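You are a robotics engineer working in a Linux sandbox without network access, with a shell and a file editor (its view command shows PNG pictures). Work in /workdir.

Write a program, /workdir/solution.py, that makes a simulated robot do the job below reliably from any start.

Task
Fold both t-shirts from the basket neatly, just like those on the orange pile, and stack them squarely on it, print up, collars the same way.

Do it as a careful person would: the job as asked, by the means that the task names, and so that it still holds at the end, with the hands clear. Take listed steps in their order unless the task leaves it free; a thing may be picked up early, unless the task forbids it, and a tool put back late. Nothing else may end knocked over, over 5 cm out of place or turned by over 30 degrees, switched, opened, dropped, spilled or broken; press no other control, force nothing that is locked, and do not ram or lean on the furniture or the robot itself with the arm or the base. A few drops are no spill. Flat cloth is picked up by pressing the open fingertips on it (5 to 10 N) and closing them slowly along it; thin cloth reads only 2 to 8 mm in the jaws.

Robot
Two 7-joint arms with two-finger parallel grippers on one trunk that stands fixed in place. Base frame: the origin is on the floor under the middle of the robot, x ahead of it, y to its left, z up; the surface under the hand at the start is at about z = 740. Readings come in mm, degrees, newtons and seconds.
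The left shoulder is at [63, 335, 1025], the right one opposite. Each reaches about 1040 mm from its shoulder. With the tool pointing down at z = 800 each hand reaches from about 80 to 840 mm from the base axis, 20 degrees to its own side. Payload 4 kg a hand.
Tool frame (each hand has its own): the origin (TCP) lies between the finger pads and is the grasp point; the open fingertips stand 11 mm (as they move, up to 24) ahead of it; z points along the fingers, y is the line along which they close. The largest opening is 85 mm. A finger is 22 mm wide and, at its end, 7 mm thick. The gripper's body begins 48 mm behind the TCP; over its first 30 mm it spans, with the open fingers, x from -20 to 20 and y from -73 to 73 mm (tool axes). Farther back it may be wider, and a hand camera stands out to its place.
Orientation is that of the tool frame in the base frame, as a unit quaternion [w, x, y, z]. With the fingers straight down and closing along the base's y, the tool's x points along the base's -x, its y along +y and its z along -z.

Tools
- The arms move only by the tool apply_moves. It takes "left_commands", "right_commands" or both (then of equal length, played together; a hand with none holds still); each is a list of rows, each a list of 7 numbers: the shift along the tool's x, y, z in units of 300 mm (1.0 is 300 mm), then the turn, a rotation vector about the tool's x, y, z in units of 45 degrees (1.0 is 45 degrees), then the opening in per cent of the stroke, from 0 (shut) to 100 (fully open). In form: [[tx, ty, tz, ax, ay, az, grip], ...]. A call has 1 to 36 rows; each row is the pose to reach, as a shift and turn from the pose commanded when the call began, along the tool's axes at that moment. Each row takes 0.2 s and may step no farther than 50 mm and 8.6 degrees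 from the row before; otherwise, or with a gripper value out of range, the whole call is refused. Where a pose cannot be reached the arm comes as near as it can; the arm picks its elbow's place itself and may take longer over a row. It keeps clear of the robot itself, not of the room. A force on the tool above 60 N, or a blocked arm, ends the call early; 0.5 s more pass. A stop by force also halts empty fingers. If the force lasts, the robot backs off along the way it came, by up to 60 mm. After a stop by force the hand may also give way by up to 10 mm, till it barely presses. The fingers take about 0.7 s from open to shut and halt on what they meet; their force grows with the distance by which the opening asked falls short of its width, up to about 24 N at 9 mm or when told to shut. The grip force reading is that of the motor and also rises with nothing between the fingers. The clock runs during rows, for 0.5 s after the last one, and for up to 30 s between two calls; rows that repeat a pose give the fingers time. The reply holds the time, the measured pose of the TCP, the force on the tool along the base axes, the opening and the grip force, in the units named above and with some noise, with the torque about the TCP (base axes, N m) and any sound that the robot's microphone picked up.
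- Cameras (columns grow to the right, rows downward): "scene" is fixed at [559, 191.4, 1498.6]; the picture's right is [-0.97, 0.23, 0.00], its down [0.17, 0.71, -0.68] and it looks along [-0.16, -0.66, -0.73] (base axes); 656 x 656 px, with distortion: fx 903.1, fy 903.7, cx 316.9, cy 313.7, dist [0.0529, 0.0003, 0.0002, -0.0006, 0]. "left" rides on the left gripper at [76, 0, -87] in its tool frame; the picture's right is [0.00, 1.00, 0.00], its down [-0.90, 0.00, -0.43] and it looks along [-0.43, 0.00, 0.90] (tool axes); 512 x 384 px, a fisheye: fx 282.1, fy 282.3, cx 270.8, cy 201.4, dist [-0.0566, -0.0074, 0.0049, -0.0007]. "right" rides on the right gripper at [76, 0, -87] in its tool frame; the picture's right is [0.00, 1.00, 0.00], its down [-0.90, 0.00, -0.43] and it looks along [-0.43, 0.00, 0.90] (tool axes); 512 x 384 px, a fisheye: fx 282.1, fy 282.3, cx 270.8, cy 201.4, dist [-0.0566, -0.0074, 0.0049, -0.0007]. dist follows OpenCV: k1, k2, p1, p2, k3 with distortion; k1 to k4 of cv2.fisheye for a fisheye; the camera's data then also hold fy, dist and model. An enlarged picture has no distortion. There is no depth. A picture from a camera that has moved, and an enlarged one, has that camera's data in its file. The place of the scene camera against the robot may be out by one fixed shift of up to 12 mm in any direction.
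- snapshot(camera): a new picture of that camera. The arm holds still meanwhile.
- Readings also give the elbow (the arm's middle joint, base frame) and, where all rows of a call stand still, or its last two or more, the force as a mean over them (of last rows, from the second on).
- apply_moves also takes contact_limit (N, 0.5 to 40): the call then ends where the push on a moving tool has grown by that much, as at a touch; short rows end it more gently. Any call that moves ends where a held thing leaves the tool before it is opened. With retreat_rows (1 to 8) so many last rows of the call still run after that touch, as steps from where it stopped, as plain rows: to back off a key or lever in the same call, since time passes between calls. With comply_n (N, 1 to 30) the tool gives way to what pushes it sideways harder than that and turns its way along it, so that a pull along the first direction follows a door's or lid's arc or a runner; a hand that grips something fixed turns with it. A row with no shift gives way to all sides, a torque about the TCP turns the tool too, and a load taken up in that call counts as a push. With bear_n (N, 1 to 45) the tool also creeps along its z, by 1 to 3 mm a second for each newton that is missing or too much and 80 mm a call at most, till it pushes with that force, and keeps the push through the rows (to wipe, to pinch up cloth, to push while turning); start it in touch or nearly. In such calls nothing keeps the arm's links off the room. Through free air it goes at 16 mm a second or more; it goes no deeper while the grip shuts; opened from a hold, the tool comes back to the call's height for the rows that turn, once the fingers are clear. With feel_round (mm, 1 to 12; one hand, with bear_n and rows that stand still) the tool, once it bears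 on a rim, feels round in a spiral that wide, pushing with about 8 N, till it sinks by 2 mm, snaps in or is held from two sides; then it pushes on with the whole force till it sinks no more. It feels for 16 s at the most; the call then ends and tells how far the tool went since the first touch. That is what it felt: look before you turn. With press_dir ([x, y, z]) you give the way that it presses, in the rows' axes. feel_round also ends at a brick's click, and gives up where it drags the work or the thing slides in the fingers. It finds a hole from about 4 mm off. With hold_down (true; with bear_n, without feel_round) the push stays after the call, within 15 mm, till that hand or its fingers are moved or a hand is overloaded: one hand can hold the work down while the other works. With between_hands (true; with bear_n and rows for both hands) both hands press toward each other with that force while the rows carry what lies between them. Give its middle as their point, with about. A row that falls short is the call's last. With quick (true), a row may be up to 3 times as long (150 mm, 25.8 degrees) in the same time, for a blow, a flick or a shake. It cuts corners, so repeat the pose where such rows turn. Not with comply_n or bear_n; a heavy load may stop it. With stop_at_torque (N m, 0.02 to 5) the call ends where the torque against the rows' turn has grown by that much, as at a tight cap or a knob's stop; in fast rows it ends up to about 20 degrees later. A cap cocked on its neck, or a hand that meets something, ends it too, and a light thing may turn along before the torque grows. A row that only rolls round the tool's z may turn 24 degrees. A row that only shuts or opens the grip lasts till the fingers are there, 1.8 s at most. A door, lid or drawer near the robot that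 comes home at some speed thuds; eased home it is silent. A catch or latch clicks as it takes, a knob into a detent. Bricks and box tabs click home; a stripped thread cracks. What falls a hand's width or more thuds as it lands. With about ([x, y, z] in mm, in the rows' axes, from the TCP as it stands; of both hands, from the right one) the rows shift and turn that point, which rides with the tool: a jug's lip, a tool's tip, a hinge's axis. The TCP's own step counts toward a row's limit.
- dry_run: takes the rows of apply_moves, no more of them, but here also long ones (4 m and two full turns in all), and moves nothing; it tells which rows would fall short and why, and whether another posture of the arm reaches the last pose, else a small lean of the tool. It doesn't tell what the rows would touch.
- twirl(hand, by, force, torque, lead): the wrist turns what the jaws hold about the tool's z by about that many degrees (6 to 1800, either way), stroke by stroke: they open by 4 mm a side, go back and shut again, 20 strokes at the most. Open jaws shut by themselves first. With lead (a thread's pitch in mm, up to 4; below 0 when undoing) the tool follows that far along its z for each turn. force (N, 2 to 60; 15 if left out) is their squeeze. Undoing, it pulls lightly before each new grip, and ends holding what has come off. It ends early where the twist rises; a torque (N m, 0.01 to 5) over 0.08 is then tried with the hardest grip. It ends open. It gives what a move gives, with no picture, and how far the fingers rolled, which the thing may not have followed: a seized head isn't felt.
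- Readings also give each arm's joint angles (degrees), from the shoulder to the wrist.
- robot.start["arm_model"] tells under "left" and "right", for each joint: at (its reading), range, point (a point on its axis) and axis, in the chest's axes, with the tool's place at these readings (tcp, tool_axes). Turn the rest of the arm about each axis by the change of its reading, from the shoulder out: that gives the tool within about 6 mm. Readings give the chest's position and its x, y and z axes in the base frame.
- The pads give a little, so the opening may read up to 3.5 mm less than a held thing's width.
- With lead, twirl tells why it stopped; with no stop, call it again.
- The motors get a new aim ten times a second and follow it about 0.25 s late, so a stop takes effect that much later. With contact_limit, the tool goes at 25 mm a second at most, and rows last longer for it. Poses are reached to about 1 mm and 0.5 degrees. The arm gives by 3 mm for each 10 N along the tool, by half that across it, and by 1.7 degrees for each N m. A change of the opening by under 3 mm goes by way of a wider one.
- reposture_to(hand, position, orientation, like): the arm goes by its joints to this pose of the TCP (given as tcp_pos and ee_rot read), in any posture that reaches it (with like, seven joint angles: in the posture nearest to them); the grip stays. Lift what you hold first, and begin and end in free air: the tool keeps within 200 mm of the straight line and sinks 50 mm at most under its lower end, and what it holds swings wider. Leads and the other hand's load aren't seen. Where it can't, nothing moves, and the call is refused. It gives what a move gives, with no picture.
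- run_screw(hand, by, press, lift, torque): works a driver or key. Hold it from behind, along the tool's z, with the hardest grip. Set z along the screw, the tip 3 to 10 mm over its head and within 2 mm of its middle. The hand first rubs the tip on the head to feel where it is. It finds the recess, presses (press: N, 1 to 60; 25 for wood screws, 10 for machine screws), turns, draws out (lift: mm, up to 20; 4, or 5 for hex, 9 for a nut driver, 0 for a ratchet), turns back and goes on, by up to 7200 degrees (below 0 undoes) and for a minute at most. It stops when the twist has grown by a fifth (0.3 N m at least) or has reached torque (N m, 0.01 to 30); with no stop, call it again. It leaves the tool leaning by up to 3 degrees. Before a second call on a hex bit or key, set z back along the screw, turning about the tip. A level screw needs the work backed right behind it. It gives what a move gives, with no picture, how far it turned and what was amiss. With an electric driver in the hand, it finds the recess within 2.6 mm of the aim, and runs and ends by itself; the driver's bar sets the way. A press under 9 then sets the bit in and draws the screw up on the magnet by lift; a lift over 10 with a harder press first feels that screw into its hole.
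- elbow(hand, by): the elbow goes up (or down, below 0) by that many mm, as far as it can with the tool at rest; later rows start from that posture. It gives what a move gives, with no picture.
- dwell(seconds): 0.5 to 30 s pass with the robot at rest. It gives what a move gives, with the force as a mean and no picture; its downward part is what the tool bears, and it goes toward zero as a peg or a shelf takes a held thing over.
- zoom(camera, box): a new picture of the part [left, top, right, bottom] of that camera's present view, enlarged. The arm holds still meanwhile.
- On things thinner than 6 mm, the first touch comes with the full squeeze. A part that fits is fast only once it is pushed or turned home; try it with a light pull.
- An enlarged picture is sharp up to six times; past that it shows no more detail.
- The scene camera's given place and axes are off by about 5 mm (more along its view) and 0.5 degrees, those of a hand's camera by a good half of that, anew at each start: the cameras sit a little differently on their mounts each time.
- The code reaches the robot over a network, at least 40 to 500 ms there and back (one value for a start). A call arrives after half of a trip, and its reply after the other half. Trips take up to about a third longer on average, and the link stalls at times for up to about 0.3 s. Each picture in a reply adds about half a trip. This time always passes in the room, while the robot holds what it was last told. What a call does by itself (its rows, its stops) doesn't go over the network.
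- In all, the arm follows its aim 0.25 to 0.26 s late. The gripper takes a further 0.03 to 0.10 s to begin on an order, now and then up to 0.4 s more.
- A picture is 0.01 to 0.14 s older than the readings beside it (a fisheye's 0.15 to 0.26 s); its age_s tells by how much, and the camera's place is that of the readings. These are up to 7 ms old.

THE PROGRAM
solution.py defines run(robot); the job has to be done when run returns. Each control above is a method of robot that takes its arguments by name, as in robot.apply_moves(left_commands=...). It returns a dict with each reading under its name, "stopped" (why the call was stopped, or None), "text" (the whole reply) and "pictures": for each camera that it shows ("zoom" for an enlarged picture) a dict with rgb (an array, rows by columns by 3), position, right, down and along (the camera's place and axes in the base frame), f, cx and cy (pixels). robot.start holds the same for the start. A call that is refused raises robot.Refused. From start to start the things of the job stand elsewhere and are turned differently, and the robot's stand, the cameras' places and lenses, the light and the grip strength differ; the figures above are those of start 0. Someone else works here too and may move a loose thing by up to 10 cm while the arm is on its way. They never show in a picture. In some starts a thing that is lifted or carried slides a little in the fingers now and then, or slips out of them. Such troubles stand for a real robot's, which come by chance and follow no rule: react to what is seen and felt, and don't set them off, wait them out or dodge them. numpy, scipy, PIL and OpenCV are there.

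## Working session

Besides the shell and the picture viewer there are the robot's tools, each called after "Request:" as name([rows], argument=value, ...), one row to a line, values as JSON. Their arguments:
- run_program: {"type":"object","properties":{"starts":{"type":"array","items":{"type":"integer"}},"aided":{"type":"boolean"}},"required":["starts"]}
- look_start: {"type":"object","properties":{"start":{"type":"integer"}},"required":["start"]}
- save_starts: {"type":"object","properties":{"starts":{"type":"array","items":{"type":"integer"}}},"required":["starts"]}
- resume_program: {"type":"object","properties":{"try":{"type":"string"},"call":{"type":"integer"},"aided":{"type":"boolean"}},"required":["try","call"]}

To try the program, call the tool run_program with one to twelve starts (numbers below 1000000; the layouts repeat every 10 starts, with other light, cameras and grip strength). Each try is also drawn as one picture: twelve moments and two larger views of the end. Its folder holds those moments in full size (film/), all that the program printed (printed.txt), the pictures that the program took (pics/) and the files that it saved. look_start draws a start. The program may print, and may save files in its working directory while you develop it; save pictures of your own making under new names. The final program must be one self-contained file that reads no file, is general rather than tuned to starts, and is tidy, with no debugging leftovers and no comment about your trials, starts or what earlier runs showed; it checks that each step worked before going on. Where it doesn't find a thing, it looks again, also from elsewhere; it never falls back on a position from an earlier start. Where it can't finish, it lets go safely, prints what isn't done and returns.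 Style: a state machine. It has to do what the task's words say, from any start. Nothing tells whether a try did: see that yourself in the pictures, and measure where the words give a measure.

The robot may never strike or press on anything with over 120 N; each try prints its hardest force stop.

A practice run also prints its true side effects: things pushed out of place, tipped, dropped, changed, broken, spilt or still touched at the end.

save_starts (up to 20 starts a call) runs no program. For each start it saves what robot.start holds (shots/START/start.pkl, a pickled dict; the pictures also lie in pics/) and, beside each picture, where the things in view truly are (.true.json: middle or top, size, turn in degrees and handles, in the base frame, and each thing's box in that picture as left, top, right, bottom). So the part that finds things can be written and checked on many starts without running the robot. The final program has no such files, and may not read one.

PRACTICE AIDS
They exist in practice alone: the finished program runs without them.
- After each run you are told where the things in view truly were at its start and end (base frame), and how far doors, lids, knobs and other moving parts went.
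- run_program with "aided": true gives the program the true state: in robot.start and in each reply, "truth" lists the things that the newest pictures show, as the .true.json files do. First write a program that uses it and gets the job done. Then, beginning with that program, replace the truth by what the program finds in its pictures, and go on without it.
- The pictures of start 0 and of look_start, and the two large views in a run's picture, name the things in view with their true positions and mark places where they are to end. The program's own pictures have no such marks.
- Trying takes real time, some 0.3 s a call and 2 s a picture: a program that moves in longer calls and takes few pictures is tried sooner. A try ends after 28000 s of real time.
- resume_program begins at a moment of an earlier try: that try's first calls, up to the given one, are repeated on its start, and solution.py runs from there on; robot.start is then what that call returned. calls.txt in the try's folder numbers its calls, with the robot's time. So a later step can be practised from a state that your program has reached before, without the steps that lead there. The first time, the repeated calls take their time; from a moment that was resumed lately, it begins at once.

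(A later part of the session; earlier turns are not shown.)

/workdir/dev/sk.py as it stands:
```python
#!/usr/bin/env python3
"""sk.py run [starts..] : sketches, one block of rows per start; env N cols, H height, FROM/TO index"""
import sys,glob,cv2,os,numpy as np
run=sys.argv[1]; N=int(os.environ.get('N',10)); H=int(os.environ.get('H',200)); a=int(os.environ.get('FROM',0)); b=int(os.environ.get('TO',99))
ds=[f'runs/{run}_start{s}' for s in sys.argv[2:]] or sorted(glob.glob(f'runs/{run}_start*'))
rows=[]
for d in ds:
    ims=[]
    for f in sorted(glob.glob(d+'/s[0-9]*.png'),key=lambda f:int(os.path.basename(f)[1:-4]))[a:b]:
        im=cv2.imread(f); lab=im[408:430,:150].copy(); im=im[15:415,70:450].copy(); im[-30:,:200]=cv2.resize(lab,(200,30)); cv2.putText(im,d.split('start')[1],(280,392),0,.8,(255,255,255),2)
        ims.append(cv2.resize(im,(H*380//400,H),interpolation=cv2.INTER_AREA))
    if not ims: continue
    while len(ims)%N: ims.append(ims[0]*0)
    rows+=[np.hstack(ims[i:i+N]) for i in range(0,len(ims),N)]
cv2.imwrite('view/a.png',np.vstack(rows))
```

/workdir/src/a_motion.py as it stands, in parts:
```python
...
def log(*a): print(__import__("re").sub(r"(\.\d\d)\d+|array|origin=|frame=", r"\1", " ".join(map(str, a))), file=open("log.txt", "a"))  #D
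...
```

View /workdir/view/a.png

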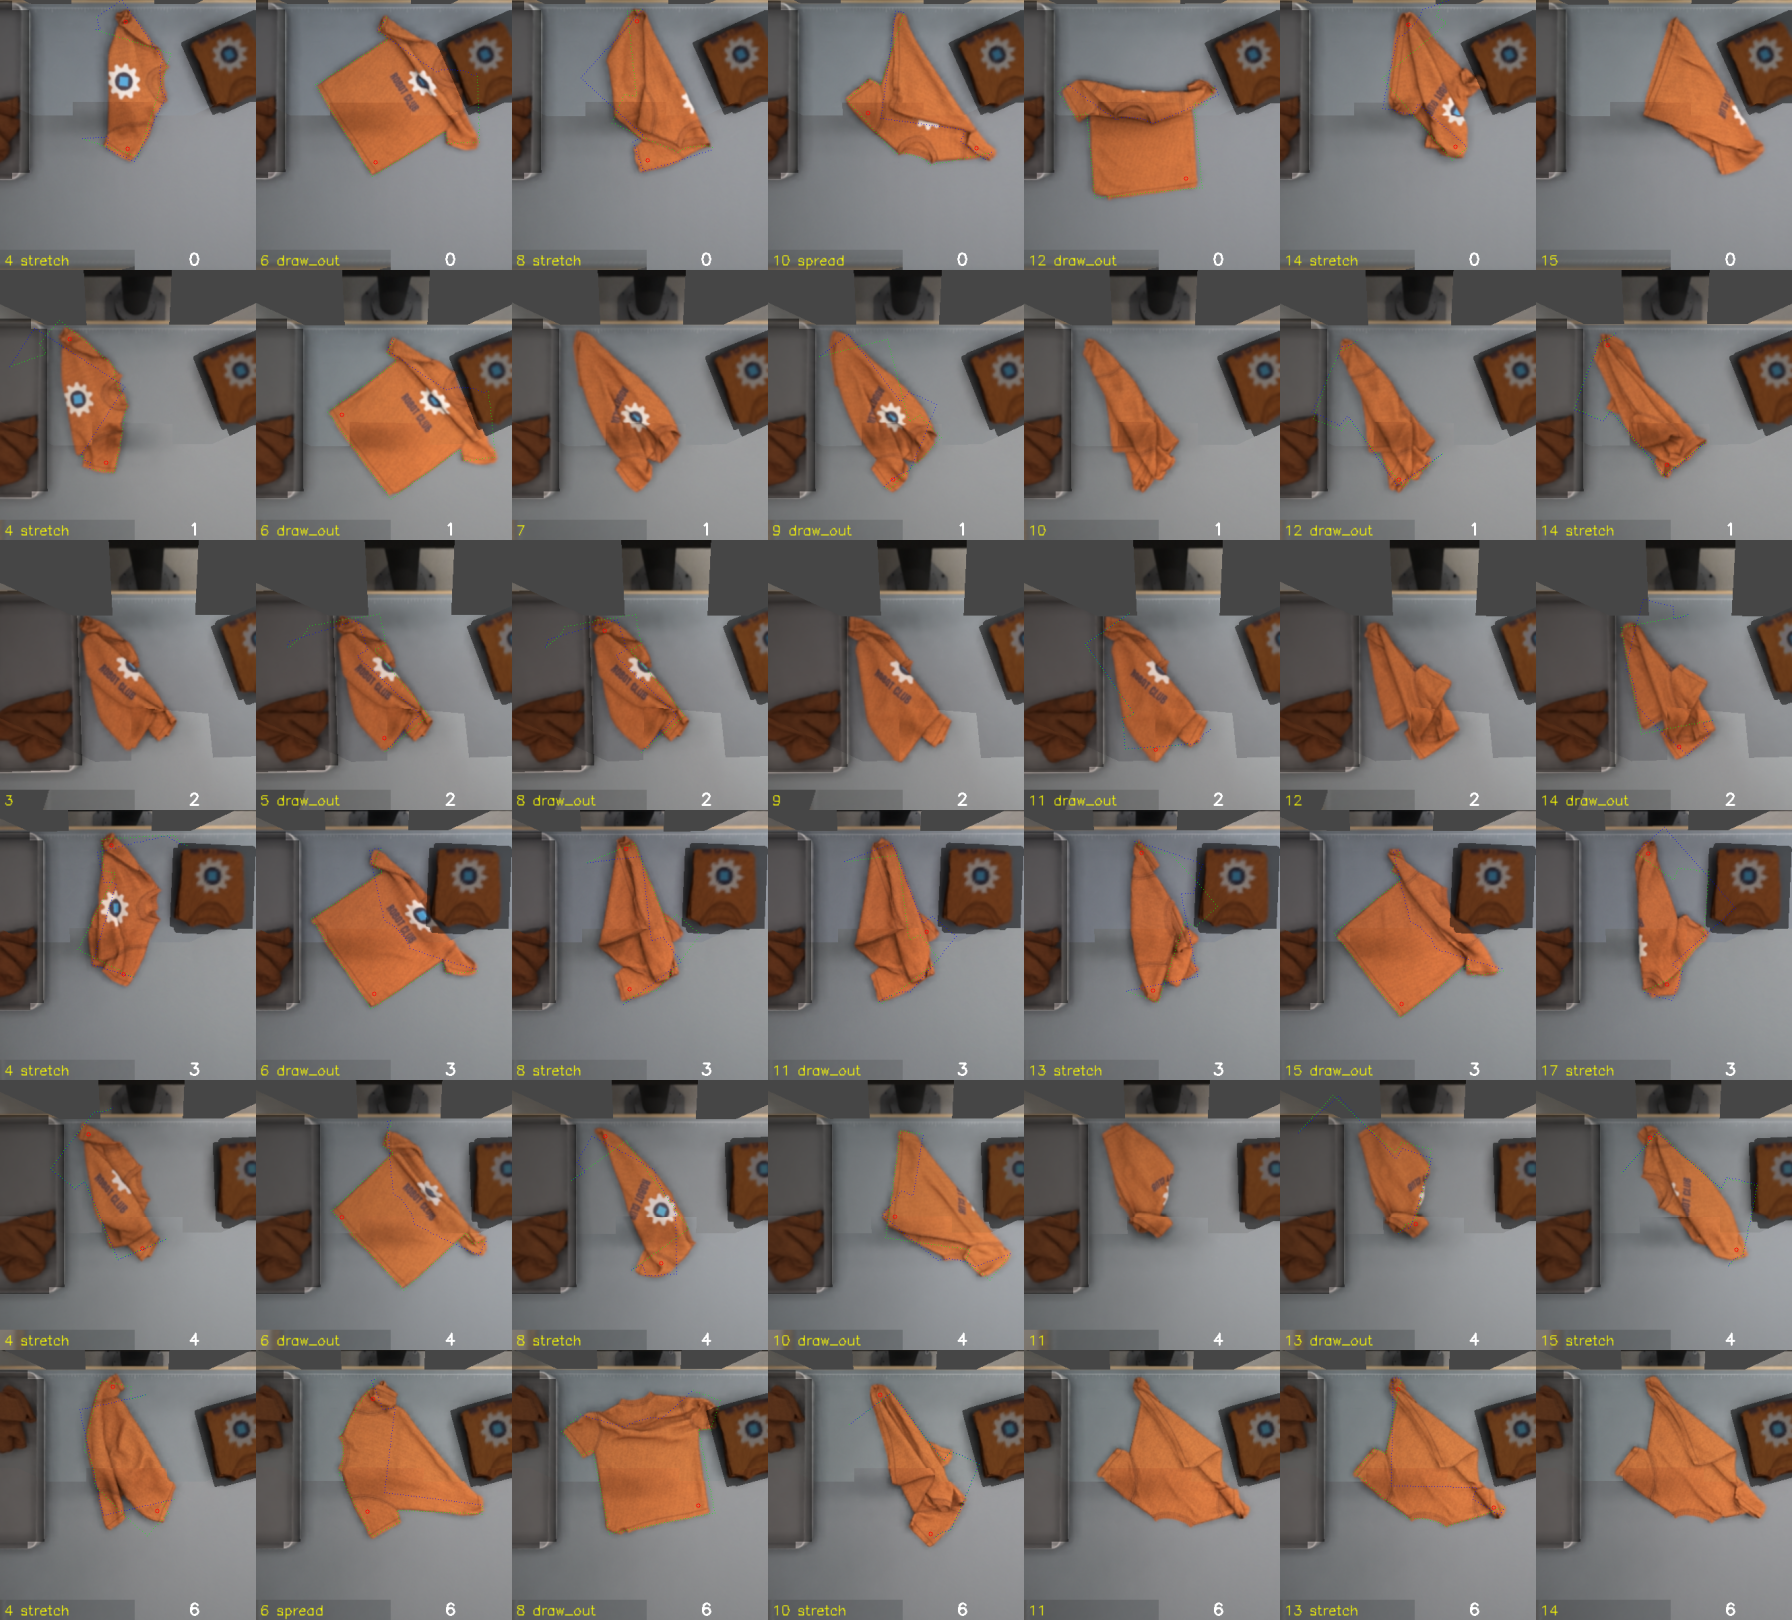

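```bash
cd /workdir && L(){ awk "/^== $2 /,/^== $3 /" runs/$1/log.txt | cut -c1-${4:-250}; }; L 017_start2 5 7; L 017_start3 8 10; L 017_start6 11 13 200
```

```text
== 5 draw_out t=79 real=431
  plan 0.9 0.1 Frame(([ 440., -150.]), angle=30) {'right': (([776., -39.]), -7, ([83.,  8., 38.]))}
  83.0: travel 3.7s/3 left [ 430.  430. 1050.    0.   10.    0.   85.] [-18.   3.   0. 100.  -3.  68.  19.] [-13.8, 2.6, 4.4, 99.7, -3.5, 68.2, 19.2] 
  89.9: travel 6.9s/8 right [797.4 -40.8 882.3  82.7   7.9  37.6  42. ] [  7.  67.   0.  30. -38.  72.  85.] [6.5, 67.2, -1.7, 31.0, -36.8, 71.5, 84.4] 
  91.3: 3 rows 1.4s/2   | r [795.6 -41.1 815.3  82.7   8.   37.8] err [-1.8 -0.3  1.9] o 42.5 F [-0.9  0.6  0.4]
  94.4: 2 rows 3.1s/12   | r [797.2 -41.4 756.4  82.6   7.9  37.7] err [-0.2 -0.5  1.1] o 42.5 F [-0.3 -0.9 -0.4]
  95.8: 3 rows 1.4s/16   | r [797.5 -41.2 752.9  82.6   7.8  37.8] err [ 0.2 -0.4  5.6] o 42.5 F [-1.6 -0.3  3.9]
  98.4: 9 rows 2.6s/29   | r [776.2 -40.1 756.9  82.9   7.6  37.6] err [-0.1 -0.7 -0.4] o 0.0 F [-0.1  0.8  0.5]
SETBACK a hand has no cloth
== 6 recover t=98 real=501
  100.6: 4 rows 2.2s/14   | r [777.9 -40.9 876.1  82.6   7.8  37.7] err [ 1.7 -1.1  1.1] o 85.5 F [-0.3 -0.5  1. ]
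  101.8: 2 rows 1.2s/1   | l [ 429.6  430.  1050.    -0.1   10.     0.2] err [-0.4 -0.  -0. ] o 85.5 F [-0.8 -0.3  0.1]
== 7 inspect t=102 real=516
== 8 stretch t=182 real=868
  plan 0.6 0.6 Frame(([490.,  70.]), angle=130) {'left': (([721., -72.]), -22, ([248.,   7., -21.])), 'right': (([303., -82.]), -167, ([-77.,   0.,   0.]))}
  191.0: travel 9.0s/7 right [282.6 -86.7 874.9 -77.4   0.    0.   42. ] [  48.   15.    0.  120.   -0.   45. -125.] [48.4, 15.0, 1.3, 120.2, -0.5, 45.0, -124.0] 
  198.2: travel 7.2s/7 left [740.4 -81.  884.8 247.6   7.4 -21.3  42. ] [ 24.  67.   0.  23. -17.  75.  90.] [24.1, 66.9, -1.7, 22.5, -15.0, 75.1, 89.5] 
  199.7: 3 rows 1.5s/2   | l [740.4 -81.1 815.7 247.8   7.5 -21.3] err [-0.  -0.1 -0. ] o 41.9 F [-0.2  0.8  0.2] | r [284.4 -87.5 802.2 -77.3  -0.1  -0.1] err [ 1.7 -0.8 -3.7] o 41.6 F [0.2 0.4 0.8]
  202.8: 2 rows 3.1s/14   | l [740.5 -80.4 757.7 247.8   7.5 -21.3] err [ 0.1  0.6 -0. ] o 41.9 F [ 0.3 -0.8 -1.4] | r [283.2 -87.  745.6 -77.3  -0.1  -0.1] err [ 0.5 -0.3 -2.3] o 41.6 F [-0.2  1.   0.5]
  204.3: 3 rows 1.5s/13   | l [740.1 -80.2 750.6 247.8   7.5 -21.2] err [-0.2  0.9  0.8] o 41.7 F [ 0.5 -0.2  3.4] | r [283.  -86.7 740.9 -77.3   0.3  -0.1] err [0.4 0.  1. ] o 42.1 F [ 0.1 -1.1  5.4]
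  206.9: 9 rows 2.6s/21   | l [720.9 -71.4 755.4 247.5   7.2 -21.1] err [ 0.2  0.9 -0.2] o 0.0 F [-0.4 -0.2 -1.4] | r [302.4 -82.2 752.7 -77.3   0.1   0.2] err [-0.8 -0.1  0.9] o 4.7 F [-0.3  0.2  1.2]
SETBACK a hand has no cloth
== 9 recover t=207 real=933
  209.0: 4 rows 2.1s/14   | l [722.2 -70.3 877.1 247.5   7.4 -21.4] err [1.4 1.4 2.1] o 85.3 F [ 0.3 -0.3 -0.3]
  212.0: 8 rows 3.0s/18   | r [319.8 -78.8 870.8 -77.2   0.   -0.2] err [ 2.5  0.2 -0.6] o 85.1 F [0.4 0.  0.4]
== 10 inspect t=212 real=964
== 11 inspect t=233 real=1139
  237.8: travel 5.1s/5 left [ 430.4  283.7 1090.     0.    15.     0.    85. ] [  9.  -3.  -0.  99.   3.  69. -10.] [5.9, -3.3, -2.8, 99.2, 2.1, 69.4, -9.0] 
  pile [(Frame(([455.3, 283.8]), angle=15.09), ([175.6, 206.3]), ([423.5, 275.4]))]
  241.2: travel 3.4s/2 right [ 351.   -44.1 1090.     0.    14.     0.    85. ] [ 54.   6.   0.  90.  12.  76. -56.] [53.6, 5.6, 0.3, 89.8, 11.4, 76.3, -55.3] 
  243.7: travel 2.5s/2 right [ 631.   -44.1 1090.     0.    22.     0.    85. ] [ 33.  31.   0.  57.  12.  74. -34.] [33.6, 30.9, 2.3, 56.8, 10.7, 73.7, -33.1] 
  basket 2.88 Frame(([ 516., -422.]), angle=0)
  lie Lie(Frame(([280. , 100.6]), angle=348.70), crease=230.14, offset=-121.07) flat Frame(([280.2, 101.5]), angle=-11.69) 0.58 area 0.67 print False long [522.2]
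  cover 0.74
  shoulders 0.94 0.7 [-1. -1. -1.] [44.7 -5.9]
== 12 spread t=244 real=1154
  places [(2.3, Frame(([710.,  20.]), angle=190)), (2.7, Frame(([700., -10.]), angle=185))]
  plan 7.4 6.9 Frame(([710.,  20.]), angle=190) {'left': (([ 581., -131.]), -42, ([ 48.,   3., -18.])), 'right': (([648., 200.]), 19, ([109.,  36.,  -7.]))}
  plan 7.7 7.3 Frame(([700., -10.]), angle=185) {'left': (([ 581., -131.]), -42, ([ 48.,   4., -18.])), 'right': (([648., 200.]), 19, ([109.,  36.,  -7.]))}
  plan 9.4 4.9 Frame(([710.,  40.]), angle=195) {'left': (([ 581., -131.]), -42, ([48., 51., 33.])), 'right': (([648., 200.]), 19, ([109.,  10.,  31.]))}
== 13 stretch t=244 real=1163
```

```bash
cd /workdir && N=6 FROM=7 H=300 python3 dev/sk.py 017 1 2 4 6; grep -h "travel" runs/017_start0/log.txt | awk '{print $3}' | tr '\n' ' '; grep -c refused runs/017_*/log.txt; grep -h "^==" runs/017_start0/log.txt | tr '\n' ' '
```

```text
9.6s/9 8.0s/10 3.1s/3 2.5s/2 2.3s/2 4.1s/4 2.2s/2 4.0s/4 5.9s/7 2.8s/4 3.4s/4 2.2s/2 7.1s/7 4.5s/5 5.4s/7 7.4s/6 2.8s/3 4.3s/3 5.7s/5 2.8s/2 3.0s/3 2.1s/2 7.8s/7 6.1s/6 5.6s/5 7.3s/6 2.3s/2 6.7s/5 5.4s/6 5.3s/4 9.4s/9 2.2s/2 4.8s/5 3.6s/6 3.9s/3 4.5s/4 2.5s/2 8.8s/8 4.2s/4 5.3s/7 7.4s/7 2.3s/3 runs/017_start0/log.txt:0
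runs/017_start1/log.txt:0
runs/017_start2/log.txt:0
runs/017_start3/log.txt:0
runs/017_start4/log.txt:0
runs/017_start6/log.txt:0
== 0 survey t=0 real=0 == 1 inspect t=21 real=31 == 2 fetch t=29 real=47 == 3 inspect t=67 real=395 == 4 stretch t=75 real=412 == 5 inspect t=109 real=659 == 6 draw_out t=125 real=681 == 7 inspect t=156 real=840 == 8 stretch t=164 real=854 == 9 inspect t=200 real=1018 == 10 spread t=215 real=1039 == 11 inspect t=246 real=1180 == 12 draw_out t=263 real=1202 == 13 inspect t=293 real=1331 == 14 stretch t=304 real=1347 == 15 inspect t=338 real=1532 == 16 draw_out t=353 real=1554 
```

View /workdir/view/a.png

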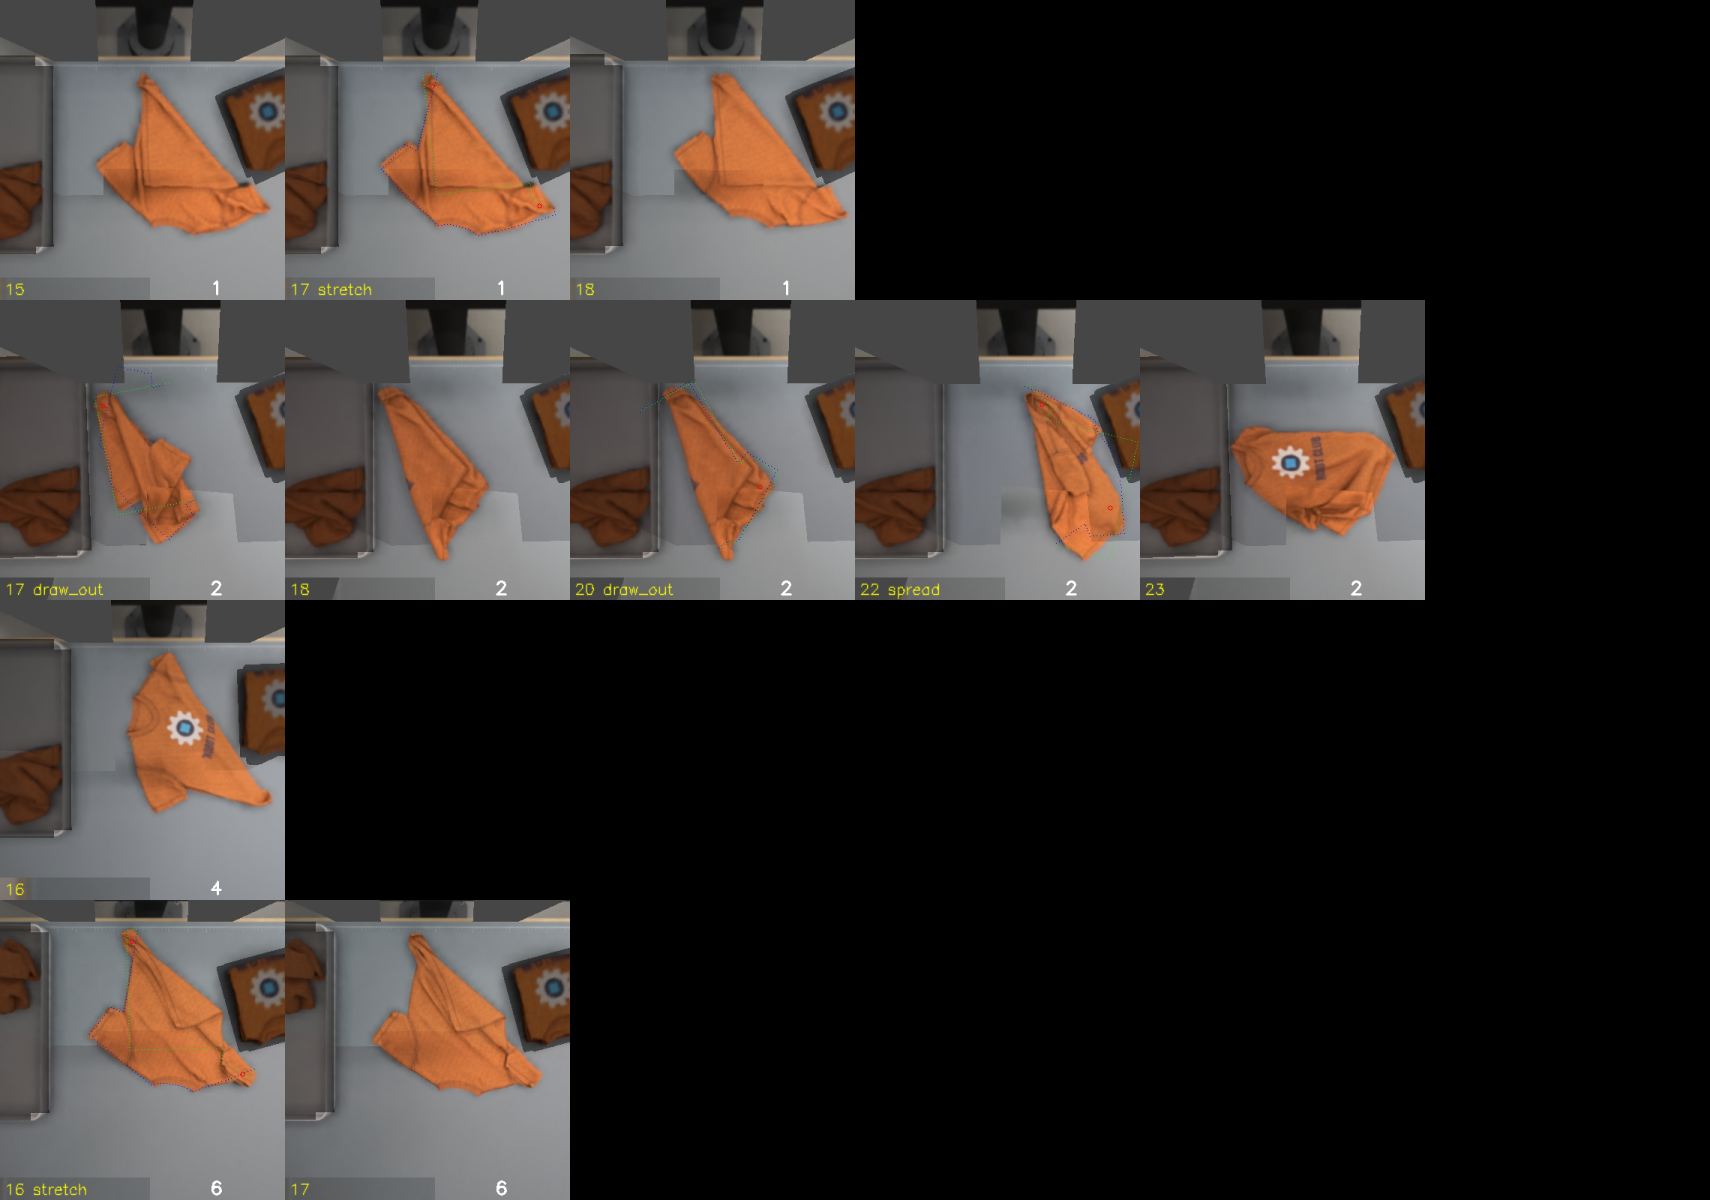

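```bash
cd /workdir && python3 - <<'E'
import cv2,numpy as np,glob,re
fs=['0/s11','6/s07','6/s05','0/s05','4/s05','1/s05']
ims=[cv2.resize(cv2.imread(f'runs/017_start{f}.png')[10:350,100:440],None,fx=1.5,fy=1.5,interpolation=cv2.INTER_CUBIC) for f in fs]
cv2.imwrite('view/a.png',np.vstack([np.hstack(ims[:3]),np.hstack(ims[3:])]))
out=[]
for f in glob.glob('runs/017_*/log.txt'):
    L=open(f).read().split('\n')
    for a,b in zip(L,L[1:]):
        if ' 3 rows' in a and ' 9 rows' in b:
            for x,y in zip(a.split('|')[1:],b.split('|')[1:]):
                out.append((float(re.findall(r'F \[(.*?)\]',x)[0].split()[2]),float(re.findall(r' o (\S+)',y)[0])))
print(sorted(out))
E
awk "/^== 4 /,/^== 5 /" runs/017_start0/log.txt | tail -7 | cut -c1-260
```

```text
[(-0.3, 2.8), (0.1, 3.5), (0.4, 3.7), (0.5, 3.0), (0.6, 3.1), (0.7, 2.9), (0.9, 2.6), (1.1, 2.6), (1.1, 3.5), (1.2, 2.5), (1.2, 3.5), (1.3, 3.0), (1.3, 3.7), (1.5, 0.1), (1.5, 2.6), (1.5, 3.6), (1.5, 3.6), (1.5, 3.8), (1.6, 1.9), (1.8, 2.5), (1.8, 2.7), (1.8, 2.8), (1.9, 4.3), (2.0, 2.4), (2.0, 2.5), (2.1, 2.7), (2.2, 3.4), (2.2, 5.2), (2.3, 3.0), (2.3, 3.3), (2.5, 2.3), (2.5, 3.3), (2.6, 5.4), (2.8, 3.0), (2.9, 2.3), (2.9, 2.7), (3.2, 5.6), (3.3, 1.6), (3.3, 2.3), (3.3, 2.9), (3.4, 0.0), (3.4, 4.9), (3.6, 3.6), (3.6, 5.6), (3.9, 0.0), (4.1, 3.6), (4.1, 4.1), (4.1, 4.8), (4.4, 2.5), (4.5, 4.2), (4.5, 5.2), (5.0, 4.3), (5.4, 3.0), (5.4, 3.0), (5.4, 4.7), (5.6, 4.9), (6.0, 3.1), (6.3, 3.0), (6.4, 4.1), (6.4, 4.7), (6.5, 3.3), (6.6, 2.8), (6.6, 3.9), (6.7, 4.4)]
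  94.7: 9 rows 2.5s/38   | l [630.5 -42.5 751.5 279.9   1.7  -9.4] err [-0.  -0.4 -0.6] o 3.0 F [ 0.3 -0.4  0.1] | r [254.7 -47.5 752.3 448.1  -0.2   0.3] err [ 0.8 -0.4  0.1] o 3.9 F [-0.2  0.1 -0.1]
  98.1: 13 rows 3.4s/48   | l [ 705.5   31.1 1118.3  305.1   18.7  -21.7] err [ 0.7 -0.2 -1.7] o 3.0 F [-0.7  0.3 -0.6] | r [ 402.5 -177.2 1120.7  485.1    8.1    5.5] err [-2.1  1.7  0.7] o 3.6 F [-0.2 -0.5 -1.1]
  102.2: 23 rows 4.1s/45 stopped in row 17 (right hand): the force on the tool changed by as much as was asked; the commanded pose now lies on the row's line, as far along as the tool got  | l [ 741.    54.2 1119.6  304.9   18.5  -21.9] err [-18.5 -15.4  -0.4]
  stretched 183.28 39.17
  106.2: 16 rows 4.0s/50   | l [620.6 222.8 759.2 305.   17.2 -19.8] err [-1.7  5.2  1.2] o 3.0 F [-1.7 -1.7 -0.4] | r [257.1 -37.  760.  485.1   8.1   5.7] err [-0.7  0.6  2. ] o 3.6 F [0.8 1.7 0.3]
  109.0: 8 rows 2.8s/23   | l [633.8 241.2 879.  305.1  17.6 -19.8] err [1.2 5.2 3.2] o 85.5 F [-0.4  0.1  0.5] | r [237.6 -53.2 872.7 485.2   7.7   5.3] err [-1.2 -2.3 -0.5] o 85.5 F [ 0.9 -0.2 -0.2]
== 5 inspect t=109 real=659
```

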